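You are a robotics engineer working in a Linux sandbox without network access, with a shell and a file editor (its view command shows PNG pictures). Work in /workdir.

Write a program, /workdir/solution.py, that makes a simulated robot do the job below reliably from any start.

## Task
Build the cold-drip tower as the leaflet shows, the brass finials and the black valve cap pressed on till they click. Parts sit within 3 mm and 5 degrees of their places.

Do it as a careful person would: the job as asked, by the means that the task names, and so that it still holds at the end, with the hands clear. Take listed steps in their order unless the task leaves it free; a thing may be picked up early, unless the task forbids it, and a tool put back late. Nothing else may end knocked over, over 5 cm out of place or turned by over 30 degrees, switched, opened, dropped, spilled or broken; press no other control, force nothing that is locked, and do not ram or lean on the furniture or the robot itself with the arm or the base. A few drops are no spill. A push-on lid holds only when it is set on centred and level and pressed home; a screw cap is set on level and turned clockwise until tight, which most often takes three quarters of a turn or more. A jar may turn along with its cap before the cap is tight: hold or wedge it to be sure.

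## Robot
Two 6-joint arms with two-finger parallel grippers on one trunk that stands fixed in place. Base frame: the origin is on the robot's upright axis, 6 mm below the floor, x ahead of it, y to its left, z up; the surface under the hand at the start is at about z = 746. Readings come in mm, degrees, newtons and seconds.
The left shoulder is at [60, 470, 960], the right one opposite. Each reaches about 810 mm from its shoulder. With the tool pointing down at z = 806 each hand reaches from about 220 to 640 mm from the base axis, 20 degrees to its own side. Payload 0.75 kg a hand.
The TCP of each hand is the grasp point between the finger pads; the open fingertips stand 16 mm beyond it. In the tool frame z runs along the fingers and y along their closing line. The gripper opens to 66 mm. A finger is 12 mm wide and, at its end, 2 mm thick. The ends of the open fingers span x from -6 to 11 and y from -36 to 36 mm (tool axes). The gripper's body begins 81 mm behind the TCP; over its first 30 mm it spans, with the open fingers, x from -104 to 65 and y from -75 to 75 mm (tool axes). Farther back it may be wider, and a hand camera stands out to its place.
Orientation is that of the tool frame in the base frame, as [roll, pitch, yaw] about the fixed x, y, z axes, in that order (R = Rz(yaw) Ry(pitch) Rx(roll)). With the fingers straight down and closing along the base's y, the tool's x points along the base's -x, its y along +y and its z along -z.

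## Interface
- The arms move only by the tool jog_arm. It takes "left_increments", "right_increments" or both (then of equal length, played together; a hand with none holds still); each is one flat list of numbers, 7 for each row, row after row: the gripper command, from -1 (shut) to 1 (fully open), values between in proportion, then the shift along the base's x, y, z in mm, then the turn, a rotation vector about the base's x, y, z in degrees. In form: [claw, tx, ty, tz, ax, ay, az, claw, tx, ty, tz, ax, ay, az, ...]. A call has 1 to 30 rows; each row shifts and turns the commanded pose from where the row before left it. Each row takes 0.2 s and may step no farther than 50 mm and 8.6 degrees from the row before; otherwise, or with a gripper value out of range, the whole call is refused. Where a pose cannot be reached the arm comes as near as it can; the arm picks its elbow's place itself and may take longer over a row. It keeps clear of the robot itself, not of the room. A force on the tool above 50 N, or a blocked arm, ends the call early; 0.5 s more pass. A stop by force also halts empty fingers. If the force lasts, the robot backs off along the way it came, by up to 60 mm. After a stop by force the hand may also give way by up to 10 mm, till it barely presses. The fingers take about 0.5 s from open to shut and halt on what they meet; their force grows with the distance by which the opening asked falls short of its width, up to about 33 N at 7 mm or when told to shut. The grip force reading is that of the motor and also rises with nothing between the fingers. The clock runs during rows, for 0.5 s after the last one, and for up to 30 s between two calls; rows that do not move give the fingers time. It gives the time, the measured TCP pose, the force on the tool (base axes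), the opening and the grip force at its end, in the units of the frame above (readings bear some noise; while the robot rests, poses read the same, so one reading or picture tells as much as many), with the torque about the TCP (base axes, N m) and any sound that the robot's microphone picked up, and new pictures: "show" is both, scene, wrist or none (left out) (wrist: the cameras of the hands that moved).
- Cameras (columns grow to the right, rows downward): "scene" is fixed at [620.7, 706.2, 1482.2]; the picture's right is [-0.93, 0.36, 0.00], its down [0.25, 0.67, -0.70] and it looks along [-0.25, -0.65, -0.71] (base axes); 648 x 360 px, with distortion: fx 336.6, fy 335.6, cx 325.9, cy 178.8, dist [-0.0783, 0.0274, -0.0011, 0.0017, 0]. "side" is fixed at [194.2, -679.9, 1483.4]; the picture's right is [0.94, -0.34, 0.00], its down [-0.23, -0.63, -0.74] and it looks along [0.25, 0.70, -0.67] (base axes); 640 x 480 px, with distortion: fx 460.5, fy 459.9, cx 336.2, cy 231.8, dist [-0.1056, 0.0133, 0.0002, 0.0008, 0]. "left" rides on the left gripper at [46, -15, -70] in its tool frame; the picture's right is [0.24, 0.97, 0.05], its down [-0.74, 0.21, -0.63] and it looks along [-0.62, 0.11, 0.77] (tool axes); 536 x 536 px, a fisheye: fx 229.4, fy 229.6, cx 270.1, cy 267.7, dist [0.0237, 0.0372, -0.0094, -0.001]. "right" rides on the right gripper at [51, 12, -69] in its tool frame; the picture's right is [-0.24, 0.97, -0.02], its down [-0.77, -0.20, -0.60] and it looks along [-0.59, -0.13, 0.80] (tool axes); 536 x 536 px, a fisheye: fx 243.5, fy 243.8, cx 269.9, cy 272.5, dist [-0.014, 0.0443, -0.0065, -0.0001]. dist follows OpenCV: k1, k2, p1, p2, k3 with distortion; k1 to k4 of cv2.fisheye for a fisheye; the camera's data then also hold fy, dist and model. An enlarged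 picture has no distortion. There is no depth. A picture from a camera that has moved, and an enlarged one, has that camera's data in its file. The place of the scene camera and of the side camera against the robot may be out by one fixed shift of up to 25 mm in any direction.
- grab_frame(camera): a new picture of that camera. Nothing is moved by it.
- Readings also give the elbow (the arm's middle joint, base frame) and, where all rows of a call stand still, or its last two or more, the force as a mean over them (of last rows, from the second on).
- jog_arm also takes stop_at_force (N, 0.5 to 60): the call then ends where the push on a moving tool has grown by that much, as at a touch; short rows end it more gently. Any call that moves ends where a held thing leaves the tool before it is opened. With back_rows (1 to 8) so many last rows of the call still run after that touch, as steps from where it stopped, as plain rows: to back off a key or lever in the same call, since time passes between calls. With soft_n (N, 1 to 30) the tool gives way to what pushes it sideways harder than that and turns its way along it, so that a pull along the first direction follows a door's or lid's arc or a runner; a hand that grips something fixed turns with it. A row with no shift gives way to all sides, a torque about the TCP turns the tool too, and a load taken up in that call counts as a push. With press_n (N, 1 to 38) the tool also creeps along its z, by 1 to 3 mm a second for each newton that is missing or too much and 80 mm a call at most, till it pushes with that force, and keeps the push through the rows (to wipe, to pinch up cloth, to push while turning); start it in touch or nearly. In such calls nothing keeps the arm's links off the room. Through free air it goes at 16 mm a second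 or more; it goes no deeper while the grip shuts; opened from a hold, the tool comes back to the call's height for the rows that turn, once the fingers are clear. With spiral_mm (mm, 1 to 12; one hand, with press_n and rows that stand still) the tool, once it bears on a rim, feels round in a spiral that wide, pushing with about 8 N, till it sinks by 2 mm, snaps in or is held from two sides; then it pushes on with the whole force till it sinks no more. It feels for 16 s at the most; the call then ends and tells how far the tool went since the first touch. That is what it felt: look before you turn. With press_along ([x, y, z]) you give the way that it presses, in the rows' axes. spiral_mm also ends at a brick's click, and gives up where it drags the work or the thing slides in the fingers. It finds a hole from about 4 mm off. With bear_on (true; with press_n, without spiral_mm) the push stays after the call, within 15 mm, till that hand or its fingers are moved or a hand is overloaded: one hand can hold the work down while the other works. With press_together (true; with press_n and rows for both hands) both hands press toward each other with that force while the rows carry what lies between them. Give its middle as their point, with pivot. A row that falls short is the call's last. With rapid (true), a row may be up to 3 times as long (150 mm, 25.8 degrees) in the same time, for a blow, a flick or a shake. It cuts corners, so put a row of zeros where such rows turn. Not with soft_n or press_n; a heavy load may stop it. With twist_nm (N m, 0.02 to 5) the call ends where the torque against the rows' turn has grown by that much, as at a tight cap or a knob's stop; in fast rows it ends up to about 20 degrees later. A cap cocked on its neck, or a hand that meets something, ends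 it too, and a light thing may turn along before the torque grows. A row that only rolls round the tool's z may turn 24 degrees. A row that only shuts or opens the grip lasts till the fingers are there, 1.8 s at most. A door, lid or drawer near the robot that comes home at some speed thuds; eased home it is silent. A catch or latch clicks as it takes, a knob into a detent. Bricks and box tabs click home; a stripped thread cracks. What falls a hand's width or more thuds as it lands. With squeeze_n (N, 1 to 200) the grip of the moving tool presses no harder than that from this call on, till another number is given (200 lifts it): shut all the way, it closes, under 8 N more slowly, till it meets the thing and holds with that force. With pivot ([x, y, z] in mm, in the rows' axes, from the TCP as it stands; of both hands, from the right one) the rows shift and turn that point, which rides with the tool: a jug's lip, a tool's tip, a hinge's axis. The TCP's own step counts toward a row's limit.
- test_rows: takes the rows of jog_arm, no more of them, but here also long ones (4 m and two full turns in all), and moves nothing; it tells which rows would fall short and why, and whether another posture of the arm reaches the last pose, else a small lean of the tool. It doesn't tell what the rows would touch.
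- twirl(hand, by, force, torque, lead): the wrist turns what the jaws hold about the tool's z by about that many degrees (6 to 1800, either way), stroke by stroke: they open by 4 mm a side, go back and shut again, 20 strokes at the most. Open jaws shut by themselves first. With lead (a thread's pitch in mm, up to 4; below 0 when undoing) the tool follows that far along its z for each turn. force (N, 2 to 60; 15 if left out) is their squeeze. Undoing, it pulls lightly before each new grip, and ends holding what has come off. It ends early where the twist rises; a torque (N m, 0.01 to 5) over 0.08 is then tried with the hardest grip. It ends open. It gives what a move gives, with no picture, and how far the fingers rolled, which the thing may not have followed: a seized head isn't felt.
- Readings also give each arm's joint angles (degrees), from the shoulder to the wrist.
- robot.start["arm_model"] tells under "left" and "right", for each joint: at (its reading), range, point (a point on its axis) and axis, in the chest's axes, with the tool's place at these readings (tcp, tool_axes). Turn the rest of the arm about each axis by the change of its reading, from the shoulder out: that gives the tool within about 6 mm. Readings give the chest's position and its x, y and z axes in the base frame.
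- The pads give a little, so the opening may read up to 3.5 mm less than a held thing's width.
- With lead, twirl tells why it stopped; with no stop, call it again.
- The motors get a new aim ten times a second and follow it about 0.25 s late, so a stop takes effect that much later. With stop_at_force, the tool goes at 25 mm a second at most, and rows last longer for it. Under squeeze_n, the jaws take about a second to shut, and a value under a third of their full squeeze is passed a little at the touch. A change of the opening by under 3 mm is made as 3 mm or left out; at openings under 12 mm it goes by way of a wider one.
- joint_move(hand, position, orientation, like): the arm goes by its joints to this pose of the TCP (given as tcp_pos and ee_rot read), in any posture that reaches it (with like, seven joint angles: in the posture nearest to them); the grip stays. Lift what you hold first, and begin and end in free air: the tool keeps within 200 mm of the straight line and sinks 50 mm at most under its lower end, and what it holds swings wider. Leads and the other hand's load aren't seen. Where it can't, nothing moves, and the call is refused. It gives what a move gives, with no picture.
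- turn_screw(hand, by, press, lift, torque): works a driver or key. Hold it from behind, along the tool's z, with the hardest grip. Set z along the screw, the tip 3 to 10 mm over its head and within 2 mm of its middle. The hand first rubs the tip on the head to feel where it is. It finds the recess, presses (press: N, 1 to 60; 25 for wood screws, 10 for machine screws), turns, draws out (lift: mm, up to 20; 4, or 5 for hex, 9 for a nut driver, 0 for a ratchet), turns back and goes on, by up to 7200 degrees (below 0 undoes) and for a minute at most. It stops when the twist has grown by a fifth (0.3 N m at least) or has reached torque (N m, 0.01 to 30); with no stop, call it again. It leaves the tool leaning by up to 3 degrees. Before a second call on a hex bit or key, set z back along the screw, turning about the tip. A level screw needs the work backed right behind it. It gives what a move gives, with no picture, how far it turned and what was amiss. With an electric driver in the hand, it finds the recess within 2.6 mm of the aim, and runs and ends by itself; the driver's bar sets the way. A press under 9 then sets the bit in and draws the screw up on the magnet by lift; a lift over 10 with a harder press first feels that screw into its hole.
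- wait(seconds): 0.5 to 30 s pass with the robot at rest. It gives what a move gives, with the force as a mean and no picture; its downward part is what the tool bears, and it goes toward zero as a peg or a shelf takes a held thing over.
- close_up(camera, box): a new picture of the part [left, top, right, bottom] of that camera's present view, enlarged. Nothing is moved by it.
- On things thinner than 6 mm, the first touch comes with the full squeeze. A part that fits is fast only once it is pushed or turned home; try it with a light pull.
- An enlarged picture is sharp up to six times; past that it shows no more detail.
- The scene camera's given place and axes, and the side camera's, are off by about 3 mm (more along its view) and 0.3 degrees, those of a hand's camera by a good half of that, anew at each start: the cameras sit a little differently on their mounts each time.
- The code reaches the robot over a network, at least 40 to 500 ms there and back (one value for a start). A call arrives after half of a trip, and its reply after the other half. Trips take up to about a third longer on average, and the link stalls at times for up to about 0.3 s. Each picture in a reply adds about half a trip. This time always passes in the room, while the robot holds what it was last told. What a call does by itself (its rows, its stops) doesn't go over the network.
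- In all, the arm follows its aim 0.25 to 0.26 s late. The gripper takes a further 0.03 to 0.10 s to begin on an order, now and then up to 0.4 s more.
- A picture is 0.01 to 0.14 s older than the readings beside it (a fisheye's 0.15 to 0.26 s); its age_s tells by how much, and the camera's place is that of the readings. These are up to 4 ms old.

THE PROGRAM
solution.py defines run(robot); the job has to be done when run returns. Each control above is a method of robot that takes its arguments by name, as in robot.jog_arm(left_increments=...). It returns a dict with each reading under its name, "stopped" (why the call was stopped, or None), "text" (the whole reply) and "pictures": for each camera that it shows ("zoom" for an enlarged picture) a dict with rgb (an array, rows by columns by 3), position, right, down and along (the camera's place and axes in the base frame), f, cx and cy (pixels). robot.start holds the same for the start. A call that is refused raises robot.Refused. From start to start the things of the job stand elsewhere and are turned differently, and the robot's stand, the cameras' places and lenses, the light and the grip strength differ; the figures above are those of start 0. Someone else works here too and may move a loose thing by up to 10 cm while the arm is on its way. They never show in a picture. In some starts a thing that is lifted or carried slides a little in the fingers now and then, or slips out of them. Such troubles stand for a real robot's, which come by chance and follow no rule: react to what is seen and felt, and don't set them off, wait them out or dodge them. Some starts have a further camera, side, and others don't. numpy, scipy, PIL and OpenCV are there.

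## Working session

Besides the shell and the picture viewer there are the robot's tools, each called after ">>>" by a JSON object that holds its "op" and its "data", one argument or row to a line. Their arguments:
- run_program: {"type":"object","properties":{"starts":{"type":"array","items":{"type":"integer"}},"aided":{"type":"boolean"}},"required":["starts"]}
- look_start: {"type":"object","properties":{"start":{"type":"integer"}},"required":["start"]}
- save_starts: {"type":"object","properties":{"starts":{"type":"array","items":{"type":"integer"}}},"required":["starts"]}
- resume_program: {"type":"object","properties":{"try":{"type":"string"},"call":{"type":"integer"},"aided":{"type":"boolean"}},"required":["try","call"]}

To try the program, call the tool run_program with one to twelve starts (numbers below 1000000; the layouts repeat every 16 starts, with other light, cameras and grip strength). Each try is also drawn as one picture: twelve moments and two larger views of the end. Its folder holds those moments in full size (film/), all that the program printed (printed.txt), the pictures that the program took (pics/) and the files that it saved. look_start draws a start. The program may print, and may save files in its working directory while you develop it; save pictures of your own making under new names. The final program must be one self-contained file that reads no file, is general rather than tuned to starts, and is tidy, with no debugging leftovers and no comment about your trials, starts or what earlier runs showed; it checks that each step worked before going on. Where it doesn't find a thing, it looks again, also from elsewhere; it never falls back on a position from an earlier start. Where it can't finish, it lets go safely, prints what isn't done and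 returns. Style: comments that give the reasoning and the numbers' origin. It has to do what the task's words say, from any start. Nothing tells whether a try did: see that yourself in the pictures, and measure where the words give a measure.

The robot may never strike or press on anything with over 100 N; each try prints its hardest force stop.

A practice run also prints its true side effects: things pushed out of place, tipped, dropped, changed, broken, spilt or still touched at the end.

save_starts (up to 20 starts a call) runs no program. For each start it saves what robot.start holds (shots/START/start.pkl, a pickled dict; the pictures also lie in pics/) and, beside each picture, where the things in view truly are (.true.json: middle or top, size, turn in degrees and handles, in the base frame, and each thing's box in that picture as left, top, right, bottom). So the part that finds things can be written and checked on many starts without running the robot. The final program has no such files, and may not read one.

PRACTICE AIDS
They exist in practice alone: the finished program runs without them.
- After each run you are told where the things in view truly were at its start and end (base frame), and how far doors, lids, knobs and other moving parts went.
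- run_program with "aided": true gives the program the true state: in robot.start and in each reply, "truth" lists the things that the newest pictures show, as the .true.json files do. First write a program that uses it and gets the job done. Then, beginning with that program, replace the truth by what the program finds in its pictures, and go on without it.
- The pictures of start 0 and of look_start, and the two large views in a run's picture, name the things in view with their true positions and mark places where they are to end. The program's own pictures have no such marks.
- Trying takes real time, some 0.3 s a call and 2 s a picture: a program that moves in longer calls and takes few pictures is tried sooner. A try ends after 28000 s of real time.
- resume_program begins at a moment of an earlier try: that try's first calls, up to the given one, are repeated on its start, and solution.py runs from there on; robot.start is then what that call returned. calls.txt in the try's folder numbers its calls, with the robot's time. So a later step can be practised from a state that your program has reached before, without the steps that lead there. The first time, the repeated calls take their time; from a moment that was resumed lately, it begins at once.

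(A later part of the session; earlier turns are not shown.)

```bash
cd /workdir && cat src/c_belief.py src/d_vision.py
```

```text
# ---------------------------------------------------------------- what is known, and how well
# The hands lie up to 6 degrees from where they are read, while a post has 0.35 mm of play in its
# hole. So one Kalman filter holds the arms' errors, the kit's scale and every part's pose together,
# and each picture of a part corrects them all.

def adjoint(T):
    """Carries a twist from T's own axes into those that T is given in."""
    A = np.zeros((6, 6))
    A[:3, :3] = A[3:, 3:] = T[:3, :3]
    A[:3, 3:] = np.cross(T[:3, 3], T[:3, :3].T).T
    return A


def spread(mm, degrees):
    """Standard deviations of a twist; each argument is one figure or one for each axis."""
    return np.r_[np.ones(3) * mm, np.ones(3) * degrees * DEG]


class Frame:
    """A pose T, and the twist J (own axes) that each of the filter's unknowns would give it."""

    def __init__(self, T, J=None):
        self.T, self.J = T, np.zeros((6, Belief.SIZE)) if J is None else J

    def __matmul__(self, other):
        return Frame(self.T @ other.T, adjoint(inv(other.T)) @ self.J + other.J)

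    def inverse(self):
        return Frame(inv(self.T), -adjoint(self.T) @ self.J)


class Belief:
    SIZE = 200              # room for the scale, the table, two arms, two trays and 19 parts

    def __init__(self):
        self.x = np.zeros(self.SIZE)
        self.P = np.zeros((self.SIZE, self.SIZE))
        self.used = 0
        self.add([0.05, 10.0])                          # logarithm of the scale; the table's height
        self.x[1] = 742.0                               # the task's figure, give or take the stand's centimetre

    @property
    def scale(self):
        return np.exp(self.x[0])

    @property
    def table(self):
        return self.x[1]

    def add(self, sigmas):
        slot = slice(self.used, self.used + len(sigmas))
        self.used = slot.stop
        self.P[slot, slot] = np.diag(np.square(sigmas))
        return slot

    def scaled(self, frame, power):
        """The frame with its lengths turned from the kit's units into mm (power 1) or back (-1)."""
        T, J = frame.T.copy(), frame.J.copy()
        T[:3, 3] *= self.scale ** power
        J[:3] *= self.scale ** power
        J[:3, 0] += power * T[:3, :3].T @ T[:3, 3]
        return Frame(T, J)

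    def covariance(self, frame):
        return frame.J @ self.P @ frame.J.T

    def learn(self, J, information, pull):
        """Kalman's update in a form that allows a measurement to say nothing about some directions."""
        PJ = self.P @ J.T
        gain = PJ @ np.linalg.inv(np.eye(len(J)) + information @ J @ PJ)
        self.x += gain @ pull
        self.P -= gain @ information @ PJ.T
        self.P = (self.P + self.P.T) / 2

    def assume(self, J, missing, sigmas):
        weights = 1 / np.square(sigmas)
        self.learn(J, np.diag(weights), weights * missing)

    def rests(self, frame, level, mm, degrees):
        """Takes in that a part stands upright at this level (kit's units) above the table."""
        R = frame.T[:3, :3]
        J = np.vstack([R[2] @ frame.J[:3], R[:2] @ frame.J[3:]])
        J[0, :2] -= level * self.scale, 1
        missing = np.r_[self.table + level * self.scale - frame.T[2, 3], np.cross(R[:, 2], UP)[:2]]
        self.assume(J, missing, [mm, degrees * DEG, degrees * DEG])


class Link:
    """A pose among the filter's unknowns."""

    def __init__(self, belief, T, sigmas):
        self.belief, self.anchor, self.slot = belief, T, belief.add(sigmas)

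    @property
    def T(self):
        return nudge(self.anchor, self.belief.x[self.slot])

    def frame(self):
        frame = Frame(self.T)
        frame.J[:, self.slot] = np.eye(6)
        frame.J[:3, self.slot][:, :3] = rot(-self.belief.x[self.slot][3:])
        return frame

    def become(self, frame, sigmas):
        """Takes over a frame's pose and its ties to the other unknowns, with some doubt on top."""
        P = self.belief.P
        own, ties = self.belief.covariance(frame), frame.J @ P
        P[self.slot], P[:, self.slot] = ties, ties.T
        P[self.slot, self.slot] = own
        self.anchor, self.belief.x[self.slot] = frame.T, 0
        self.loosen(sigmas)

    def loosen(self, sigmas):
        self.belief.P[self.slot, self.slot] += np.diag(np.square(sigmas))

    def fade(self, kept, sigmas):
        """Forgets all but a share of what was learnt about an error of this size."""
        self.belief.x[self.slot] *= kept
        self.belief.P[self.slot] *= kept
        self.belief.P[:, self.slot] *= kept
        self.loosen(sigmas * np.sqrt(1 - kept ** 2))


class Calibration:
    """Where a hand and its camera truly are, given the joints' readings.

    Offsets of the joints, the arm's footing, sag under its weight and the camera's seat explain
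    all but about half a millimetre; that rest is learnt afresh wherever the arm works.
    """
    REST = spread(0.5, 0.12)

    def __init__(self, belief, chain, mount):
        self.belief, self.chain = belief, chain
        self.joints = belief.add(np.r_[np.full(6, 2.5), 0.1, 0.15, 0.4] * DEG)      # sag: degrees per N m
        self.footing = Link(belief, pose(chain.shoulder), spread(5, 0.6))
        self.mount = Link(belief, mount, spread(2.5, 0.3))
        self.rest = Link(belief, pose(), self.REST)
        self.posture = np.zeros(6)

    def errors(self, q):
        """The joints' errors at this posture, as a matrix on their unknowns."""
        points, axes, T = self.chain.frames(q)
        middles = [(points[1] + 2 * points[2]) / 3, (points[2] + points[3]) / 2, points[3] + 90 * T[:3, 2]]
        E = np.eye(6, 9)
        for k, joint in enumerate((1, 2, 4)):           # each link weighs about 7.5 N
            E[joint, 6 + k] = sum(axes[joint] @ np.cross(m - points[joint], -7.5e-3 * UP) for m in middles[k:])
        return E

    def tool(self, q, read):
        """The true tool frame; the pose reading supplies the digits that the joint readings lack."""
        E = self.errors(q)
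        true = q + E @ self.belief.x[self.joints]
        arm = Frame(pose(-self.chain.shoulder) @ self.chain.forward(true))
        arm.J[:, self.joints] = self.chain.jacobian(true) @ E
        return self.footing.frame() @ arm @ Frame(inv(self.chain.forward(q)) @ read) @ self.rest.frame()

    def readings_for(self, T, roll=0.0):
        """The joint readings at which the tool truly has this pose, or None out of reach."""
        T = pose(self.chain.shoulder) @ inv(self.footing.T) @ T @ inv(self.rest.T)
        q = self.chain.inverse(T, roll)
        if q is None:
            return None
        x = self.belief.x[self.joints]
        return q - self.errors(q - x[:6]) @ x

    def moved_to(self, q):
        self.rest.fade(np.exp(-np.abs(q - self.posture).max() / (40 * DEG)), self.REST)
        self.posture = q


# ---------------------------------------------------------------- the hand's own shape (tool axes)

def block(x, y, z):
    """A box as half-spaces: rows (normal, offset) with normal . point <= offset inside."""
    return np.array([np.r_[sign * axis, sign * limit] for axis, span in zip(np.eye(3), (x, y, z))
                     for sign, limit in zip((-1, 1), span)])


def hand_solids(opening):
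    """Fingers and gripper body as convex solids; the fingers' slopes were measured in pictures."""
    w = opening / 2
    finger = np.vstack([block((-25, 31), (w, w + 25), (-75, 16)),
                        [[0, -1, -0.123, -w - 1.97], [0, 1, 0.385, w + 7.9], [-1, 0, 0.353, 6.7], [1, 0, 0.204, 12.3]]])
    knuckle = block((-20, 31), (w + 6, w + 25), (-72, -42))
    solids = [s * [1, side, 1, 1] for s in (finger, knuckle) for side in (1, -1)]
    return solids + [block((-38, 24), (-75, 75), (-105, -71))]


def blocked(solids, points, eye, margin):
    """Which points' lines of sight pass through one of the convex solids, grown by the margin."""
    hidden = np.zeros(len(points), bool)
    for solid in solids:
        room = solid[:, 3] + margin - points @ solid[:, :3].T
        rate = (eye - points) @ solid[:, :3].T
        t = room / np.where(np.abs(rate) < 1e-9, 1e-9, rate)
        enter = np.maximum(np.where(rate < 0, t, 0).max(1), 0)
        leave = np.minimum(np.where(rate >= 0, t, 1).min(1), 1)
        hidden |= enter < leave
    return hidden


# ---------------------------------------------------------------- pictures and edges

def sample(image, pixels, interpolation=cv2.INTER_LINEAR):
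    pixels = np.ascontiguousarray(pixels, np.float32)
    return cv2.remap(image, pixels, None, interpolation)


class View:
    """A hand camera's picture, prepared for finding edges, with the readings it was taken at."""
    BINS = 8                # edge directions told apart in a coarse search

    def __init__(self, picture, arm):
        self.lens, self.arm = Lens(picture), arm
        self.q, self.opening = arm.q, arm.opening
        self.read = camera_pose(picture) @ inv(arm.mount)
        self.colour = cv2.GaussianBlur(picture["rgb"].astype(np.float32), (0, 0), 0.6 if self.lens.model else 1.0)
        light = cv2.GaussianBlur(self.colour.mean(2), (0, 0), 3)[..., None] + 30
        gx, gy = (cv2.Sobel(self.colour, -1, dx, 1 - dx) / 8 / light for dx in (1, 0))
        self.tensor = np.dstack([(gx * gx).sum(2), (gx * gy).sum(2), (gy * gy).sum(2)])
        grain = np.sqrt(np.median((self.tensor[..., 0] + self.tensor[..., 2])[light[..., 0] > 80]))
        self.faint = max(0.012, 2 * np.nan_to_num(grain))       # an edge of this slope counts half
        self.maps = {}
        grid = np.stack(np.meshgrid(*(np.arange(2, n, 4) for n in self.lens.size)), -1)
        free = self.shows(300 * self.lens.rays(grid)).reshape(grid.shape[:2])
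        self.free = cv2.resize(free.astype(np.float32), tuple(self.lens.size.tolist()))

    def camera(self):
        return self.arm.calibration.tool(self.q, self.read) @ self.arm.calibration.mount.frame()

    def shows(self, points):
        """Which points (camera's axes) lie in the picture and clear of this hand's fingers."""
        pixels = self.lens.project(points)
        inside = (pixels > 4).all(1) & (pixels < self.lens.size - 5).all(1) & (unit(points)[:, 2] > np.cos(62 * DEG))
        mount = self.arm.calibration.mount.T
        return inside & ~blocked(hand_solids(self.opening), apply(mount, points), mount[:3, 3], 1.5)

    def tint(self, points):
        """Median brightness, redness and yellowness (logarithms) at the points; NaN if they don't show."""
        points = points[self.shows(points) & (np.linalg.norm(points, axis=1) < 620)]
        if len(points) < 3:
            return np.full(3, np.nan)
        r, g, b = np.log(np.median(sample(self.colour, self.lens.project(points)[None])[0], 0) + 8)
        return np.array([(r + g + b) / 3, r - g, (r + g) / 2 - b])

    def strength(self, tensor, normal):
        """From 0 to 1: how much the picture changes across an edge of this normal, and not along it."""
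        nx, ny = normal[..., 0], normal[..., 1]
        across = tensor[..., 0] * nx * nx + 2 * tensor[..., 1] * nx * ny + tensor[..., 2] * ny * ny
        along = tensor[..., 0] + tensor[..., 2] - across
        slope = np.maximum(np.sqrt(np.abs(across)) - 1.5 * np.sqrt(np.abs(along)), 0)
        return slope / (slope + self.faint)

    def nearest_edges(self, pixels, normals, reach):
        """For each point the offset to the likeliest edge along its normal, and that edge's strength."""
        steps = np.arange(-int(3 * reach) - 2, int(3 * reach) + 2.1, 0.5)
        g = self.strength(sample(self.tensor, pixels[:, None] + steps[:, None] * normals[:, None]), normals[:, None])
        peaks = (g[:, 2:-2] >= g[:, 1:-3]) & (g[:, 2:-2] > g[:, 3:-1])
        merit = peaks * g[:, 2:-2] * np.exp(-0.5 * (steps[2:-2] / reach) ** 2)
        i, j = np.arange(len(g)), merit.argmax(1)
        before, peak, after = g[i, j], g[i, j + 2], g[i, j + 4]
        vertex = np.clip(0.5 * (before - after) / np.minimum(before - 2 * peak + after, -1e-6), -0.6, 0.6)
        return steps[j + 2] + vertex, peak * peaks[i, j]

    def support(self, pixels, normals, tolerance):
        """Edge strength within a tolerance of the pixels (candidates by points), for coarse searches."""
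        radius = int(round(tolerance))
        if radius not in self.maps:
            kernel = cv2.getStructuringElement(cv2.MORPH_ELLIPSE, (radius | 1, radius | 1))
            layers = [self.strength(self.tensor, heading(k * np.pi / self.BINS).astype(np.float32))
                      for k in range(self.BINS)]
            self.maps = {radius: cv2.GaussianBlur(cv2.dilate(np.vstack(layers), kernel), (0, 0), 0.3 + radius / 2)}
        layer = np.round(np.arctan2(normals[:, 1], normals[:, 0]) / np.pi * self.BINS) % self.BINS
        pixels = np.clip(pixels, 0, self.lens.size.astype(np.float32) - 1)
        pixels[..., 1] += layer * self.lens.size[1]
        return sample(self.maps[radius], pixels, cv2.INTER_NEAREST)

    def trace(self, T, points, tangents):
        """Pixels and normals of a shape's edge points, and how the pixels move as the shape is nudged."""
        seen = apply(T, points)
        pixels = self.lens.project(seen)
        slope = np.stack([self.lens.project(seen + 0.01 * axis) - pixels for axis in T[:3, :3].T], -1) / 0.01
        along = unit(np.einsum("nij,nj->ni", slope, tangents))
        return pixels, along[:, ::-1] * [1, -1], np.dstack([slope, np.cross(points[:, None], slope)])


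class Match:
    """A shape laid on a picture's edges: its pose in the camera's axes and the kit's units.

    expected and covariance say where it may be; visible tells which points nothing hides.
    """

    def __init__(self, view, shape, expected, covariance, visible=None):
        self.view, self.shape, self.expected, self.visible = view, shape, expected, visible or view.shows
        self.covariance = covariance + np.diag(spread(0.03, 0.03) ** 2)
        self.quality, self.count, self.T = 0.0, 0, expected
        middle = apply(expected, UP * shape.height / 2)
        self.per_mm = view.lens.f[0] / (np.linalg.norm(middle) if view.lens.model else max(middle[2], 20))
        self.fine = np.hypot(0.8, 0.2 * self.per_mm)    # pixels: the edges' blur, and the shapes' own error

    def edges(self, T):
        eye = inv(T)[:3, 3]
        spacing = max((self.shape.radius + self.shape.height / 3) / 14, 2.5 / self.per_mm)
        points, tangents = self.shape.edges(eye, spacing)
        own = ~self.shape.hides(points, eye, -0.4)
        keep = own & self.visible(apply(T, points))
        self.share = keep.sum() / max(own.sum(), 1)
        return points[keep], tangents[keep]

    def search(self):
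        """Tries poses from all over the range of doubt and refines the best few."""
        points, tangents = self.edges(self.expected)
        self.count = len(points)
        if self.count < 12:
            return self
        pixels, normals, J = self.view.trace(self.expected, points, tangents)
        root = np.linalg.cholesky(self.covariance)
        modes = np.linalg.svd(np.einsum("ni,nij->nj", normals, J) @ root, compute_uv=False) / np.sqrt(len(points))
        tolerance = self.fine
        while np.maximum(1, 5 * modes / tolerance).prod() > 8000:
            tolerance *= 1.2
        starts = [np.zeros(6)]
        if modes[0] > self.fine:
            count = int(3 * np.maximum(1, 5 * modes / tolerance).prod()) + 200
            draws = np.random.default_rng(0).normal(0, 1.3, (count, 6))
            twists, few = draws @ root.T, slice(None, None, len(points) // 110 + 1)
            shifts = (twists.astype(np.float32) @ J[few].reshape(-1, 6).T.astype(np.float32)).reshape(count, -1, 2)
            merit = self.view.support(shifts + pixels[few].astype(np.float32), normals[few], tolerance).mean(1)
            for _ in range(4):
                best = merit.argmax()
                starts.append(twists[best])
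                apart = ((shifts[:, ::4] - shifts[best, ::4]) * normals[few][::4]).sum(2)
                merit[np.square(apart).mean(1) < (1.5 * tolerance) ** 2] = -1
        fits = [self.refine(nudge(self.expected, twist), 1.5 * tolerance) for twist in starts]
        _, self.quality, self.T, self.information, self.pull, self.surprise = max(fits, key=lambda fit: fit[0])
        self.count = len(self.edges(self.T)[0])
        return self

    def refine(self, T, reach):
        """Gauss-Newton steps toward the nearest edges, looking less far each time."""
        points, tangents = self.edges(T)
        if len(points) < 12:
            return -1.0, 0.0, T, np.zeros((6, 6)), np.zeros(6), 0.0
        prior = np.linalg.inv(self.covariance)
        for reach in np.r_[reach, np.geomspace(reach, self.fine, 5), self.fine]:
            pixels, normals, J = self.view.trace(T, points, tangents)
            offsets, strength = self.view.nearest_edges(pixels, normals, reach)
            hits = strength * np.exp(-0.5 * (offsets / reach) ** 2)
            # Neighbouring points err alike, so all together count as some 25 separate ones at most.
            weights = hits ** 2 / (0.35 * reach) ** 2 * min(1, 25 / len(points))
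            J = np.einsum("ni,nij->nj", normals, J)
            information, pull = J.T @ (J * weights[:, None]), J.T @ (weights * offsets)
            step = np.linalg.solve(information + prior, pull + prior @ between(T, self.expected))
            T = nudge(T, step)
        away = between(self.expected, T)
        surprise = away @ prior @ away
        return hits.mean() - 0.004 * surprise, hits.mean(), T, information, pull - information @ step, surprise


def find_plates(view, belief):
    """The base and the shelves in a picture, found by their three dark holes with no calibration."""
    grey = np.log(view.colour.mean(2) + 20)
    spots = cv2.GaussianBlur(cv2.morphologyEx(grey, cv2.MORPH_BLACKHAT, np.ones((11, 11))), (0, 0), 1.5)
    xx, xy, yy = (cv2.Sobel(spots, -1, dx, 2 - dx) for dx in (2, 1, 0))
    spots = np.where(xx < 0, xx * yy - xy * xy, 0)      # high for round spots, low for lines
    rows, columns = np.nonzero(spots == cv2.dilate(spots, np.ones((7, 7))))
    order = np.argsort(-spots[rows, columns])[:400]
    rays = view.lens.rays(np.column_stack([columns, rows])[order])
    camera = view.camera().T
    eye, rays = camera[:3, 3], rays[view.shows(300 * rays)] @ camera[:3, :3].T
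    rays = rays[rays[:, 2] < -0.5][:70]
    holes = rays * (belief.table + 30 - eye[2]) / rays[:, 2:]
    trios = holes[list(combinations(range(len(holes)), 3))].reshape(-1, 3, 3)
    ranks = np.array([sum(trio) for trio in combinations(range(len(holes)), 3)])
    sides = np.linalg.norm(trios - np.roll(trios, 1, 1), axis=2) / (POST_CIRCLE * np.sqrt(3))
    fair = (np.abs(np.log(sides.mean(1))) < 0.27) & (sides.max(1) < 1.2 * sides.min(1))
    found = []
    for index in np.flatnonzero(fair)[np.argsort(ranks[fair])][:30]:
        trio = trios[index] / sides[index].mean()
        middle = trio.mean(0)
        yaw = np.angle((((trio - middle) @ [1, 1j, 0]) ** 3).sum()) / 3
        for kind in ("base", "shelf"):
            T = pose(rotation=camera[:3, :3].T) @ pose(middle - UP * SHAPES[kind].height, rot(UP * yaw))
            match = Match(view, SHAPES[kind], T, np.diag(spread(3, 3) ** 2))
            if match.refine(T, 2.5)[1] > 0.25:
                found.append((kind, match.search()))
    plates = []
    for kind, match in sorted(found, key=lambda entry: -entry[1].quality):
        if all(np.linalg.norm(match.T[:3, 3] - other.T[:3, 3]) > 100 for _, other in plates):
            plates.append((kind, match))
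    return [(kind, match) for kind, match in plates if match.quality > 0.45 and match.share > 0.75]
```

```bash
cd /workdir && cat src/e_kit.py src/f_arm.py
```

```text
# ---------------------------------------------------------------- the kit on the table

class Part:
    """One part. Its link is its pose on its holder: the table (None), a hand, or the base."""

    def __init__(self, belief, kind, place=None, guides=(), entry=0):
        self.belief, self.kind, self.shape = belief, kind, SHAPES[kind]
        self.place, self.guides, self.entry = place, guides, entry
        self.link = Link(belief, pose(), spread(0, 0))
        self.holder, self.found = None, False

    def frame(self):
        if self.holder is None:
            return self.link.frame()
        if isinstance(self.holder, Part):
            return self.holder.frame() @ self.belief.scaled(self.link.frame(), 1)
        return self.holder.frame() @ self.link.frame()

    def inward(self):
        """From the robot's axes and millimetres to the part's own axes and units."""
        return np.diag([1 / self.belief.scale] * 3 + [1]) @ inv(self.frame().T)

    def pass_to(self, holder, sigmas):
        frame = self.frame() if holder is None else holder.frame().inverse() @ self.frame()
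        self.link.become(self.belief.scaled(frame, -1) if isinstance(holder, Part) else frame, sigmas)
        self.holder = holder


class Kit:
    def __init__(self, belief, arms):
        self.belief, self.arms = belief, arms
        self.parts = [Part(belief, *step) for step in STEPS]
        self.trays = [Part(belief, "tray") for _ in range(2)]
        self.base = self.parts[0]

    def of(self, kind):
        return [part for part in self.parts if part.kind == kind]

    def guides(self, part):
        return [self.parts[index] for index in part.guides]

    def target(self, part):
        """The part's pose in the tower, shifted as far as its guides stand off where it meets them."""
        mouth = part.place + UP * part.entry
        shifts = [apply(guide.link.T, mouth - guide.place) - mouth for guide in self.guides(part) if guide.holder]
        shift = np.mean(shifts, 0) * [1, 1, 0] if shifts else 0
        return self.base.frame().T @ pose((part.place + shift) * self.belief.scale)

    def headroom(self, part):
        """How far (mm) above its place the part is over everything that surrounds that place."""
        tops = [other.place[2] + other.shape.height for other in self.parts if other.holder is self.base
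                and np.hypot(*(other.place - part.place)[:2]) < other.shape.radius + part.shape.radius]
        return max([top - part.place[2] for top in tops] + [part.entry]) * self.belief.scale

    def seen_from(self, view, part):
        return self.belief.scaled(view.camera().inverse() @ part.frame(), -1)

    def match(self, view, part):
        """Looks for the part where it may be, leaving out what other parts and the other hand hide."""
        camera, scale = view.camera().T, self.belief.scale
        others = [(other.shape, other.inward() @ camera) for other in self.parts + self.trays
                  if other.found and other is not part]
        hands = [(hand_solids(arm.opening), inv(arm.frame().T) @ camera) for arm in self.arms if arm is not view.arm]

        def visible(points):
            shown = view.shows(points * scale)
            points = points * scale - 1.5 * unit(points)
            for shape, X in others:
                shown &= ~shape.hides(apply(X, points), X[:3, 3], 0)
            for solids, X in hands:
                shown &= ~blocked(solids, apply(X, points), X[:3, 3], 1.5)
            return shown

        frame = self.seen_from(view, part)
        return Match(view, part.shape, frame.T, self.belief.covariance(frame), visible).search()

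    def accept(self, part, match):
        frame = self.seen_from(match.view, part)
        self.belief.learn(frame.J, match.information, match.information @ between(frame.T, match.T) + match.pull)

    def seat_camera(self, view):
        """The open fingers in the picture tell how the camera sits on the hand."""
        frame = view.arm.calibration.mount.frame().inverse()
        doubt = self.belief.covariance(frame) + np.diag(spread(0.7, 0) ** 2)
        match = Match(view, Fingers(), frame.T, doubt, lambda points: True).search()
        if match.quality > 0.7:
            information = match.information / 30        # every picture shows the same outline, so each adds little
            self.belief.learn(frame.J, information, information @ between(frame.T, match.T))

    def calibrate(self, views):
        """Learns the arms' errors from all sightings of the base and the shelves; tells if that worked."""
        belief = self.belief
        for view in views:
            self.seat_camera(view)
        blank = belief.x.copy(), belief.P.copy()
        plates, sightings = [self.base] + self.of("shelf"), {}
        for view in views:
            for kind, match in find_plates(view, belief):
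                T = view.camera().T @ match.T
                sightings[view, plates[0 if kind == "base" else 1 if T[1, 3] > 0 else 2]] = match
        for part in plates:
            places = {key: key[0].camera().T @ match.T for key, match in sightings.items() if key[1] is part}
            if not places:
                return False
            typical = min(places.values(), key=lambda T: sum(np.linalg.norm((T - U)[:3, 3]) for U in places.values()))
            part.link.anchor, part.found = typical, True
            for key, T in places.items():
                match = sightings.pop(key)
                turn = between(T, typical)[5]           # a plate looks the same every 120 degrees
                if np.linalg.norm((T - typical)[:3, 3]) < 130:
                    T = nudge(match.T, np.r_[np.zeros(5), turn - wrap(turn, 120 * DEG)])
                    sightings[key] = Match(key[0], part.shape, T, np.diag(spread(2, 2) ** 2)).search()
        for _ in range(2):
            self.settle(views, plates, sightings, blank)
            for view in views:
                view.arm.calibration.moved_to(view.q)
                for part in plates:
                    kept = belief.P.copy()
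                    part.link.loosen(spread(2, 1))
                    match = self.match(view, part)
                    belief.P = kept
                    sightings.pop((view, part), None)
                    if match.quality > 0.42 and match.share > 0.5:
                        sightings[view, part] = match
        self.settle(views, plates, sightings, blank)
        return all(sum(view.arm is arm and part is self.base for view, part in sightings) > 1 for arm in self.arms)

    def settle(self, views, plates, sightings, blank):
        """The first errors are too large for one linear step, so the sightings are taken in repeatedly."""
        belief = self.belief
        for _ in range(4):
            belief.P = blank[1].copy()
            for part in plates:
                part.link.become(Frame(part.link.T), spread(100, 30))
            fixed = slice(0, self.base.link.slot.start)
            belief.P[fixed, fixed] *= 100
            belief.rests(self.base.frame(), 0, 0.2, 0.05)
            for shelf in plates[1:]:
                belief.rests(shelf.frame(), TRAY + 12, 1.5, 5)      # on its two rests, or tipped over one
            for view in views:
                view.arm.calibration.moved_to(view.q)
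                for part in plates:
                    if (view, part) in sightings:
                        self.accept(part, sightings[view, part])
            information = np.linalg.inv(blank[1][fixed, fixed])
            belief.learn(np.eye(belief.SIZE)[fixed], information, information @ (blank[0] - belief.x)[fixed])

    def scan(self, views, shape, T, step, count=12):
        """How well all the pictures together show the shape at each place of a square grid around T."""
        scale = self.belief.scale
        offsets = (np.indices((count, count, 1)).reshape(3, -1).T - [(count - 1) / 2, (count - 1) / 2, 0]) * step
        total, weight = np.zeros(len(offsets)), np.full(len(offsets), 0.3)
        for view, camera in views:
            X = inv(camera) @ T
            X[:3, 3] /= scale
            distance = np.linalg.norm(X[:3, 3])
            if X[2, 3] < 0.4 * distance or distance > 700:
                continue
            eye = inv(X)[:3, 3]
            points, tangents = shape.edges(eye, (shape.radius + shape.height / 3) / 5)
            own = ~shape.hides(points, eye, -0.4)
            pixels, normals, J = view.trace(X, points[own], tangents[own])
            pixels = pixels + (offsets @ T[:3, :3] / scale @ J[:, :, :3].reshape(-1, 3).T).reshape(len(offsets), -1, 2)
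            free = sample(view.free, pixels, cv2.INTER_NEAREST) * min(1, (400 / distance) ** 2)
            total += (view.support(pixels, normals, 1) * free).mean(1)
            weight += free.mean(1)
        return T[:3, 3] + offsets, total / weight

    def find_trays(self, views):
        """Each tray carries a shelf in its near, outer quarter."""
        for tray, shelf, side in zip(self.trays, self.of("shelf"), (1, -1)):
            best = -1
            for yaw in np.arange(-40, 41, 2.5) * DEG:
                middle = shelf.frame().T[:3, 3] + rot(UP * yaw) @ [78, -side * 48, 0]
                turn = rot(UP * yaw)
                places, scores = self.scan(views, tray.shape, pose([*middle[:2], self.belief.table], turn), 4, 26)
                if scores.max() > best:
                    best, T = scores.max(), pose(places[scores.argmax()], turn)
            self.put(tray, T, spread((3, 3, 0.5), (0.1, 0.1, 1.5)))

    def put(self, part, T, sigmas):
        """Enters a part's pose, tied to the base so that later corrections carry it along."""
        base = self.base.frame()
        part.link.become(base @ Frame(inv(base.T) @ T), sigmas)
        part.holder, part.found = None, True

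    def level_at(self, points):
        """How far (mm) the points lie outside the nearest tray, in plan."""
        return np.min([tray.shape.beyond_outline(apply(tray.inward(), points)) for tray in self.trays], 0)

    def candidates(self, views, kind, near=None):
        """Places where a part of this kind seems to stand, as (merit, place); a merit of 1 is typical."""
        belief, shape = self.belief, SHAPES[kind]
        radius, heights, colour, typical = LOOKS[kind]
        tiles = np.array([(x, y, 0) for x in range(200, 850, 60) for y in range(-750, 751, 60)])
        tiles = tiles[self.level_at(tiles) < 130 if near is None else np.hypot(*(tiles - near).T[:2]) < 170]
        places, scores = [], []
        for level in {0, TRAY, RACKED.get(kind, TRAY)}:
            side = 1 if level else -1
            for tile in tiles[side * self.level_at(tiles) < 45]:
                p, s = self.scan(views, shape, pose(tile + UP * (belief.table + level * belief.scale)), 3, 20)
                places.append(p)
                scores.append(s * (side * self.level_at(p) < 3))
        places, scores = np.vstack(places), np.concatenate(scores)
        skin = np.vstack([ring_points(radius, z, 100)[0] for z in heights]) * belief.scale
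        wood = np.array([(x, y, TRAY) for x in range(-130, 131, 26) for y in range(-130, 131, 26)]) * belief.scale
        wood = np.vstack([apply(tray.frame().T, wood) for tray in self.trays])
        woods = [view.tint(apply(inv(camera), wood)) for view, camera in views]
        found = []
        for _ in range(60 if shape.height < 25 and shape.radius < 15 else 15):
            place = places[scores.argmax()]
            scores[np.linalg.norm(places - place, axis=1) < 20] = 0
            p, s = self.scan(views, shape, pose(place), 1, 7)
            tints = [view.tint(apply(inv(camera), p[s.argmax()] + skin)) - w for (view, camera), w in zip(views, woods)]
            tints = [tint for tint in tints if np.isfinite(tint).all()]
            if len(tints) > 1:
                miss = (np.median(tints, 0) - colour) / ([0.12, 0.05, 0.09] + 0.15 * np.abs(colour))
                found.append((min(s.max() / typical, 1.15) - 0.02 * miss @ miss, p[s.argmax()]))
        return found

    def find(self, views, parts, near=None):
        """Finds round parts; each place goes to the kind that explains it best. Returns those still missing."""
        views = [(view, view.camera().T) for view in views]
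        for part in parts:
            part.found = False
        offers = [(*offer, kind) for kind in sorted({part.kind for part in parts})
                  for offer in self.candidates(views, kind, near)]
        self.offers = offers #DEV
        for merit, place, kind in sorted(offers, key=lambda offer: -offer[0]):
            wanted = [part for part in parts if part.kind == kind and not part.found]
            axis = place + np.outer(np.linspace(0, SHAPES[kind].height, 4), UP)
            room = min(other.shape.distance(apply(other.inward(), axis)).min() for other in self.parts if other.found)
            if wanted and merit > 0.55 and room > 0.6 * SHAPES[kind].radius:
                self.put(wanted[0], pose(place), spread(1.5, (1, 1, 0)))
                wanted[0].merit = merit #DEV
        return [part for part in parts if not part.found]


# ---------------------------------------------------------------- moving an arm

class Trouble(Exception):
    """A step did not go as planned."""


class Arm:
    """Drives one arm so that its readings, not its commands, come to the wanted values."""
    GIVE = np.array([0.7, 0.24, 0.15, 0.6, 0.6, 0.6]) * DEG     # each joint's yield per N m, measured by pressing
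    DEAD = np.array([0.04, 0.02, 0.04, 0.1, 0.05, 0.1]) * DEG   # a smaller turn than this is not worth asking for

    def __init__(self, robot, side, belief):
        self.robot, self.side = robot, side
        self.chain = Chain(robot.start, side)
        self.outward = np.sign(self.chain.shoulder[1])
        self.mount = inv(read_pose(robot.start, side)) @ camera_pose(robot.start["pictures"][side])
        self.calibration = Calibration(belief, self.chain, self.mount)
        self.note(robot.start)
        self.aim, self.command, self.claw, self.held = self.q, self.read, 1.0, None
        self.ways = np.ones(6, int)                     # the direction in which each joint last turned
        self.bias, self.doubt = np.zeros((2, 6)), np.ones((2, 6))

    def note(self, reply):
        self.q, self.read = self.chain.read(reply, self.side), read_pose(reply, self.side)
        self.opening, self.force = reply[self.side + "_grip_width"], np.array(reply[self.side + "_ft_force"])
        self.text = reply["text"]
        self.calibration.moved_to(self.q)

    def frame(self):
        return self.calibration.tool(self.q, self.read)

    def bearing(self, point):
        return np.arctan2(*(point - self.chain.shoulder)[1::-1])

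    def lag(self, q):
        """Reading less command at rest: droop under the arm's weight, and friction against the last turn."""
        weight = self.calibration.errors(q)[1, 6]
        droop = np.array([0, 0.28 + 0.13 * weight, 0.4, 0, 0.25, 0])
        friction = np.array([0.12, 0.3 + 0.08 * abs(weight), 0.43, 0.29, 0.3, 0.22])
        return (droop - friction * self.ways) * DEG + np.where(self.ways > 0, *self.bias)

    def swing(self, q):
        """Goes to a posture by the joints; this also makes the robot's commanded pose known."""
        self.ways = np.where(q > self.q, 1, -1)
        self.bias[:], self.doubt[:] = 0, (0.3 * DEG) ** 2
        aim = q - self.lag(q)
        T = self.chain.forward(aim)
        try:
            reply = self.robot.joint_move(
                hand=self.side, position=T[:3, 3].tolist(), like=np.insert(aim * self.chain.signs / DEG, 2, 0).tolist(),
                orientation=Rotation.from_matrix(T[:3, :3]).as_euler("xyz", degrees=True).tolist())
        except self.robot.Refused as refusal:
            raise Trouble(str(refusal))
        self.aim, self.command = aim, T
        self.note(reply)
        REC.note("swing", (self.side, q, aim, self.q)) #DEV
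        if reply["stopped"]:
            raise Trouble(reply["stopped"])

    def send(self, aims):
        """Commands these joint angles, one to a row, and lets the arm come to rest."""
        rows, self.aim = [], aims[-1]
        for aim in aims:                                # the robot takes rows in tenths of a mm, hundredths of a degree
            A, B = self.command, self.chain.forward(aim)
            shift, turn = (B - A)[:3, 3].round(1), (rotvec(B[:3, :3] @ A[:3, :3].T) / DEG).round(2)
            self.command = pose(A[:3, 3] + shift, rot(turn * DEG) @ A[:3, :3])
            rows.append(np.r_[self.claw, shift, turn])
        rows += [np.r_[self.claw, np.zeros(6)]] * 2
        for first in range(0, len(rows), 30):
            reply = self.robot.jog_arm(**{self.side + "_increments": np.ravel(rows[first:first + 30]).tolist()})
            self.note(reply)
            if reply["stopped"]:
                self.swing(self.q)
                raise Trouble(reply["stopped"])

    def line(self, T, pace=6.0, push=None):
        """Moves the true tool straight to T, pace mm to a row.

        With a push (newtons downward, at the start and at the end) it bears on the work. In free air,
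        what it misses by is learnt for the next move.
        """
        start, before = self.frame().T, self.q
        twist = between(start, T)
        count = int(max(np.linalg.norm(twist[:3]) / pace, np.linalg.norm(twist[3:]) / (3 * DEG),
                        np.ptp(push or 0) / 2)) + 2
        aims, q, wanted = [self.aim], self.q, self.q
        for t in np.arange(1, count + 1) / count:
            q = self.calibration.readings_for(nudge(start, twist * t), q[3])
            if q is None:
                raise Trouble("out of reach")
            going = np.abs(q - wanted) > self.DEAD
            self.ways = np.where(going, np.sign(q - wanted), self.ways)
            going |= (wanted != before) & ((q - wanted) * self.ways > 0)
            wanted = np.where(going, q, wanted)
            aim = wanted - self.lag(wanted)
            if push:
                down = -self.chain.forward(q)[2, :3] * np.interp(t, (0, 1), push)
                aims.append(aim + self.GIVE * (down @ self.chain.jacobian(q)[:3]) / 1000)
            else:
                aims.append(np.where(going, aim, aims[-1]))
        self.send(aims[1:])
        REC.note("line", (self.side, before, wanted, aims[0], self.aim, self.q, self.ways, pace, push, self.force)) #DEV
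        if not push:
            self.doubt += (0.02 * np.abs(wanted - before).max()) ** 2
            gain = self.doubt / (self.doubt + (0.05 * DEG) ** 2) * [self.ways > 0, self.ways < 0] * (wanted != before)
            self.bias += gain * np.clip(self.q - wanted, -DEG, DEG)
            self.doubt += (0.02 * DEG) ** 2 - gain * self.doubt

    def grip(self, opening):
        self.claw = float(np.clip(opening / 33 - 1, -1, 1))
        self.send([self.aim] * 2)

    def view(self, points=None):
        """A new picture from this hand; given points, enlarged so that they fill it."""
        if points is None:
            picture = self.robot.grab_frame(camera=self.side)["pictures"][self.side]
        else:
            lens = Lens(self.robot.start["pictures"][self.side])
            seen = apply(inv(self.frame().T @ self.calibration.mount.T), points)
            flat = np.clip(seen[:, :2] / np.maximum(seen[:, 2:], 1), -1.8, 1.8)
            middle, half = (flat.max(0) + flat.min(0)) / 2, max(np.ptp(flat, axis=0).max() / 2, 0.17)
            corners = lens.project(np.c_[middle + half * np.array([(-1, -1), (-1, 1), (1, -1), (1, 1)]), np.ones(4)])
            low, high = np.sort(corners, 0)[1:3]        # the enlargement spans the box's straightened corners
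            box = np.r_[np.clip(low, 0, lens.size - 20), np.clip(np.maximum(high, low + 20), 20, lens.size)]
            picture = self.robot.close_up(camera=self.side, box=box.astype(int).tolist())["pictures"]["zoom"]
        self.read = camera_pose(picture) @ inv(self.mount)
        return View(picture, self)
```

```bash
cd /workdir && cat src/g_plan.py
```

```text
# ---------------------------------------------------------------- choosing grips, ways and viewpoints

PAD = np.array([4.0, 0.0, 9.0])         # the middle of the fingertips' pads, in tool axes
WEB = heading(60 * DEG) * 39.2          # a shelf is taken halfway between its large hole and its edge
LIFT = 25.0                             # a part is lifted straight by this much more than frees it

# Where a part is taken: its width there, and the heights that may be used.
GRIPS = {
    "carafe": (46, (71,)), "dark post": (19, (70, 85, 98)), "shelf": (21.65, (0,)), "cylinder": (55, (55,)),
    "sieve": (13, (51,)), "dish": (58, (12,)), "pale post": (19, (55, 70, 82)), "finial": (21, (0,)),
    "tank": (54, (79,)), "stem": (10, (94,)), "lid": (58, (12.5,)), "cap": (23.6, (0,)),
}


def skin(x, y, z, spacing):
    """Points on the faces of a box."""
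    axes = [np.linspace(*span, int((span[1] - span[0]) / spacing) + 2) for span in (x, y, z)]
    points = np.stack(np.meshgrid(*axes), -1).reshape(-1, 3)
    return points[((points == points.min(0)) | (points == points.max(0))).any(1)]


# The gripper's rail, the camera, the bracket opposite it and the wrist (tool axes).
BODY = np.vstack([skin((-20, 24), (-75, 75), (-105, -71), 14), skin((30, 68), (-32, 32), (-100, -66), 12),
                  skin((-113, -38), (-22, 22), (-140, -92), 25), skin((-30, 30), (-30, 30), (-230, -105), 30)])


def finger_points(opening):
    z = np.r_[16, 12, 8, 2, -5, np.arange(-14, -75, -10)]
    upper, lower = np.maximum(0.353 * z - 6.7, -25), np.where(z < -42, 31, 12.3 - 0.204 * z)
    inner, outer = 1.97 - 0.123 * z, np.minimum(7.9 - 0.385 * z, 25)
    return np.vstack([np.c_[x, side * (opening / 2 + y), z] for x in (upper, (upper + lower) / 2, lower)
                      for y in (inner, outer) for side in (1, -1)])


def hull_points(part):
    if isinstance(part.shape, Plate):
        return np.vstack([part.shape.outline(12)[0], ring_points(35, 0, 12)[0]]) * part.belief.scale
    return np.vstack([ring_points(radius, z, 15)[0] for radius, bottom, top in part.shape.hull
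                      for z in np.linspace(bottom, top, int((top - bottom) / 25) + 2)]) * part.belief.scale


def turned(T, angle):
    return T @ pose(rotation=rot(UP * angle))


class Planner:
    def __init__(self, kit):
        self.kit, self.belief = kit, kit.belief

    def other(self, arm):
        return next(other for other in self.kit.arms if other is not arm)

    def room(self, arm, skip=None, hands=True):
        """A function that tells how far points stay from the table, the parts and the other hand."""
        solids = [(part.shape, part.inward()) for part in self.kit.parts + self.kit.trays
                  if part.found and part is not skip and part is not arm.held]
        other = self.other(arm)
        tree = cKDTree(apply(other.frame().T, np.vstack([BODY, finger_points(other.opening)])))

        def clearance(points):
            least = min(points[:, 2].min() - self.belief.table, 50)
            for shape, X in solids:
                near = apply(X, points)
                near = near[(np.hypot(near[:, 0], near[:, 1]) < shape.radius + 50) & (near[:, 2] < shape.height + 50)]
                if len(near):
                    least = min(least, shape.distance(near).min())
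            return min(least, tree.query(points, distance_upper_bound=70)[0].min() - 15) if hands else least

        return clearance

    def strain(self, arm, T, lift):
        """How badly the arm is placed for moving straight between T and so much above it."""
        cost, roll = 0.0, 0.0
        for step, height in enumerate(np.linspace(0, lift, 4 if lift else 1)):
            q = arm.calibration.readings_for(raised(T, height), roll)
            if q is None or (np.abs(q - arm.chain.limits.mean(1)) > np.ptp(arm.chain.limits, axis=1) / 2 - 5 * DEG).any():
                return np.inf
            both = np.array([q, q + self.belief.x[arm.calibration.joints][:6]])
            elbow, wrist = (both[:, 2].min() - arm.chain.crook) / DEG, np.abs(both[:, 4]).min() / DEG
            if elbow < 14:
                return np.inf
            swivel = abs(q[3] - roll) / DEG if step else 0
            # A straight elbow or wrist magnifies every small correction.
            cost = max(cost, (max(45 - elbow, 0) / 15) ** 2 + (max(20 - wrist, 0) / 10) ** 2 + (swivel / 20) ** 2)
            roll = q[3]
        return cost

    def opening_for(self, part):
        return min(GRIPS[part.kind][0] * self.belief.scale + 16, 66)

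    def lift_for(self, part):
        """How far the hand has to rise to be over the part, or to have it out of its rack."""
        return LIFT + max(part.shape.height - min(GRIPS[part.kind][1]), 15)

    def grasps(self, part):
        """Poses of the tool in the part's axes."""
        for lean in np.arange(5, 76, 5) * DEG:
            for azimuth in (150 * DEG, -30 * DEG) if part.kind == "shelf" else (0,):
                R = tool_rotation(azimuth, lean)
                lowest = 1.8 - ((finger_points(0) - PAD) @ R[2]).min()          # the tips stay above the part's foot
                for height in GRIPS[part.kind][1]:
                    point = WEB * self.belief.scale * (part.kind == "shelf") + UP * max(height * self.belief.scale, lowest)
                    yield pose(point - R @ PAD, R), ((lean / DEG - 30) / 40) ** 2 + height / 100

    def best_turn(self, arm, part, T, grasp, opening, lift, clearance):
        """The best of the turns about its own axis that leave the part the same, as (cost, angle)."""
        now = T @ grasp
        straight = arm.bearing(now[:3, 3]) - np.arctan2(-now[0, 1], now[1, 1])
        angles = np.arange(3) * 120 * DEG if part.kind == "shelf" else straight + np.arange(-90, 91, 10) * DEG
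        points, best = np.vstack([BODY, finger_points(opening)]), (np.inf, 0.0)
        for angle in sorted(angles, key=lambda angle: abs(wrap(angle - straight))):
            cost, tool = (wrap(angle - straight) / (60 * DEG)) ** 2, turned(T, angle) @ grasp
            if cost < best[0]:
                cost += self.strain(arm, tool, lift)
            if cost < best[0]:
                placed = apply(tool, points)
                body, fingers = clearance(placed[:len(BODY)]), clearance(placed[len(BODY):])
                if body > 1.5 and fingers > 0.3:
                    best = min(best, (cost + (max(15 - body, 0) / 8) ** 2 + (max(5 - fingers, 0) / 3) ** 2, angle))
        return best

    def berth(self, arm, part, grasp, clearance):
        """The cost of putting the part in with this grasp, and its pose on letting go, from its target."""
        opening, options = min(GRIPS[part.kind][0] * self.belief.scale + 7, 66), []
        for drop in range(0, 19, 3) if part.kind == "sieve" else (0,):      # the fingers barely fit the cylinder
            cost, angle = self.best_turn(arm, part, raised(self.kit.target(part), drop), grasp, opening,
                                         self.kit.headroom(part) + 15, clearance)
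            options.append((cost + drop / 2, pose(UP * drop, rot(UP * angle))))
        return min(options, key=lambda option: option[0])

    def choose(self, part):
        """The arm and the grasp that suit both the part's place now and its place in the tower."""
        best, T = (np.inf,), part.frame().T
        for arm in self.kit.arms:
            clearance = self.room(arm, skip=part, hands=False)
            for grasp, cost in sorted(self.grasps(part), key=lambda entry: entry[1]):
                if cost < best[0] and part.shape.distance(apply(grasp, BODY) / self.belief.scale).min() > 5:
                    taking, angle = self.best_turn(arm, part, T, grasp, self.opening_for(part), self.lift_for(part), clearance)
                    if cost + taking < best[0]:
                        placing, berth = self.berth(arm, part, grasp, clearance)
                        if cost + taking + placing < best[0]:
                            best = (cost + taking + placing, arm, turned(pose(), angle) @ grasp,
                                    self.kit.target(part) @ berth @ grasp)
        if best[0] == np.inf:
            raise Trouble("no hand can take it and put it in")
        self.cost = best[0] #DEV
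        return best[1:]

    def site(self):
        """Where to build: a place between the trays, on a free straight way, that both arms reach with ease."""
        kit, T = self.kit, self.kit.base.frame().T
        rim = apply(T, hull_points(kit.base))
        loose = [(part.shape, part.inward()) for part in kit.parts[1:] if part.found]

        def gap(shift):
            return min([kit.level_at(rim + shift).min()]
                       + [shape.distance(apply(X, rim + shift + 20 * UP)).min() for shape, X in loose])

        # The table is known to reach as far forward as the trays' inner front corners do.
        a, b = (apply(tray.frame().T, np.array([-150, -side * 145, 0]) * self.belief.scale)
                for tray, side in zip(kit.trays, (1, -1)))
        back, least = unit(np.cross(UP, b - a)), min(gap(0) - 1, 8)
        shifts = np.array([(x, y, 0) for x in range(-240, 1, 10) for y in range(-120, 121, 10)])
        reaches = np.array([np.linalg.norm((T[:3, 3] + shifts - arm.chain.shoulder)[:, :2], axis=1) for arm in kit.arms])
        costs = (np.maximum(reaches - [[560], [590]], 0) ** 2).sum(0) / 50 + 0.1 * np.linalg.norm(shifts, axis=1)
        best = (np.inf, np.zeros(3))
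        for cost, shift in sorted(zip(costs, shifts), key=lambda entry: entry[0]):
            if cost < best[0] and (((rim + shift - a) @ back).min() > 0 or not shift.any()):
                cost += max(30 - gap(shift), 0)
                if cost < best[0] and all(gap(shift * t) > least for t in np.linspace(1, 0.1, 10)):
                    best = cost, shift
        return T[:3, 3] + best[1]

    def aloft(self, arm, q, height):
        """A posture like q with the tool at least this high, drawn in toward the shoulder if need be."""
        T = arm.calibration.tool(q, arm.chain.forward(q)).T
        T[2, 3] = max(T[2, 3], height)
        for _ in range(30):
            lifted = arm.calibration.readings_for(T, q[3])
            if lifted is not None and lifted[2] - arm.chain.crook > min(20 * DEG, q[2] - arm.chain.crook - DEG):
                return lifted
            T[:3, 3] -= 10 * heading(q[0])
        return q

    def route(self, arm, goal):
        """Postures that lead to the goal with the hand and its load clear of everything."""
        clearance = self.room(arm)
        points = [BODY[::2], finger_points(arm.opening)[::2]]
        points = np.vstack(points + ([apply(arm.held.link.T, hull_points(arm.held))] if arm.held else []))

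        def tool(q):
            return arm.calibration.tool(q, arm.chain.forward(q)).T

        ends = [apply(tool(q), points) for q in (arm.q, goal)]
        rooms, low = [clearance(end) for end in ends], min(tool(q)[2, 3] for q in (arm.q, goal))
        options = []
        for height in low + np.arange(0, 400, 40):
            stops = [arm.q]
            for q in (self.aloft(arm, arm.q, height), self.aloft(arm, goal, height)):
                if min(np.abs(q - stops[-1]).max(), np.abs(q - goal).max()) > DEG:
                    stops.append(q)
            stops.append(goal)
            shortfall = 0.0
            for a, b in zip(stops, stops[1:]):
                for q in np.linspace(a, b, int(np.abs(b - a)[:3].max() / (2.5 * DEG)) + 4)[1:]:
                    placed = apply(tool(q), points)
                    # The soft arm strays up to 3 cm under way, less so near the ends.
                    wanted = min([35] + [room - 3 + 0.15 * np.linalg.norm(placed - end, axis=1).min()
                                         for room, end in zip(rooms, ends)])
                    shortfall = max(shortfall, wanted - clearance(placed))
            options.append((shortfall, stops[1:]))
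            if not shortfall:
                break
        shortfall, stops = min(options, key=lambda option: option[0])
        if shortfall: print("  route shortfall %.0f" % shortfall, np.round(rooms)) #DEV
        if shortfall > 15:
            raise Trouble("no free way")
        return stops

    def vantage(self, arm, point, distance, turn, lean):
        """The tool's pose from which the point shows past the fingers; angles in degrees."""
        R = tool_rotation(arm.bearing(point) + turn * DEG, lean * DEG)
        return pose(point - R @ (arm.mount[:3, 3] + distance * unit([-0.2, 0, 1])), R)

    def lookout(self, arm, points, worker, part):
        """Where the idle hand's camera best sees the points, from across the working hand's line of sight."""
        clearance, middle, best = self.room(arm, hands=False), points.mean(0), (np.inf, None)
        busy = cKDTree(np.vstack([apply(raised(worker, h), np.vstack([BODY, finger_points(40)])) for h in (0, 50, 100)]))
        solids = [(other.shape, other.inward()) for other in self.kit.parts if other.found and other is not part]
        hand = np.vstack([BODY, finger_points(66)])
        for distance, turn, lean in product((200, 240, 290, 350), range(-45, 46, 15), (35, 45, 55, 65)):
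            T = self.vantage(arm, middle, distance, turn, lean)
            cost = distance / 100 + 2 * (T[:3, 1] @ worker[:3, 1]) ** 2 + ((lean - 50) / 20) ** 2
            if cost < best[0]:
                cost += self.strain(arm, T, 0) / 10
            if cost < best[0] and min(clearance(apply(T, hand)), busy.query(apply(T, hand))[0].min() - 30) > 40:
                eye = apply(T, arm.mount[:3, 3])
                hidden = [shape.hides(apply(X, points + 12 * unit(eye - middle)), apply(X, eye), 2) for shape, X in solids]
                cost += 6 * np.any(hidden, 0).mean()
                if cost < best[0]:
                    best = cost, T
        return best[1]
```

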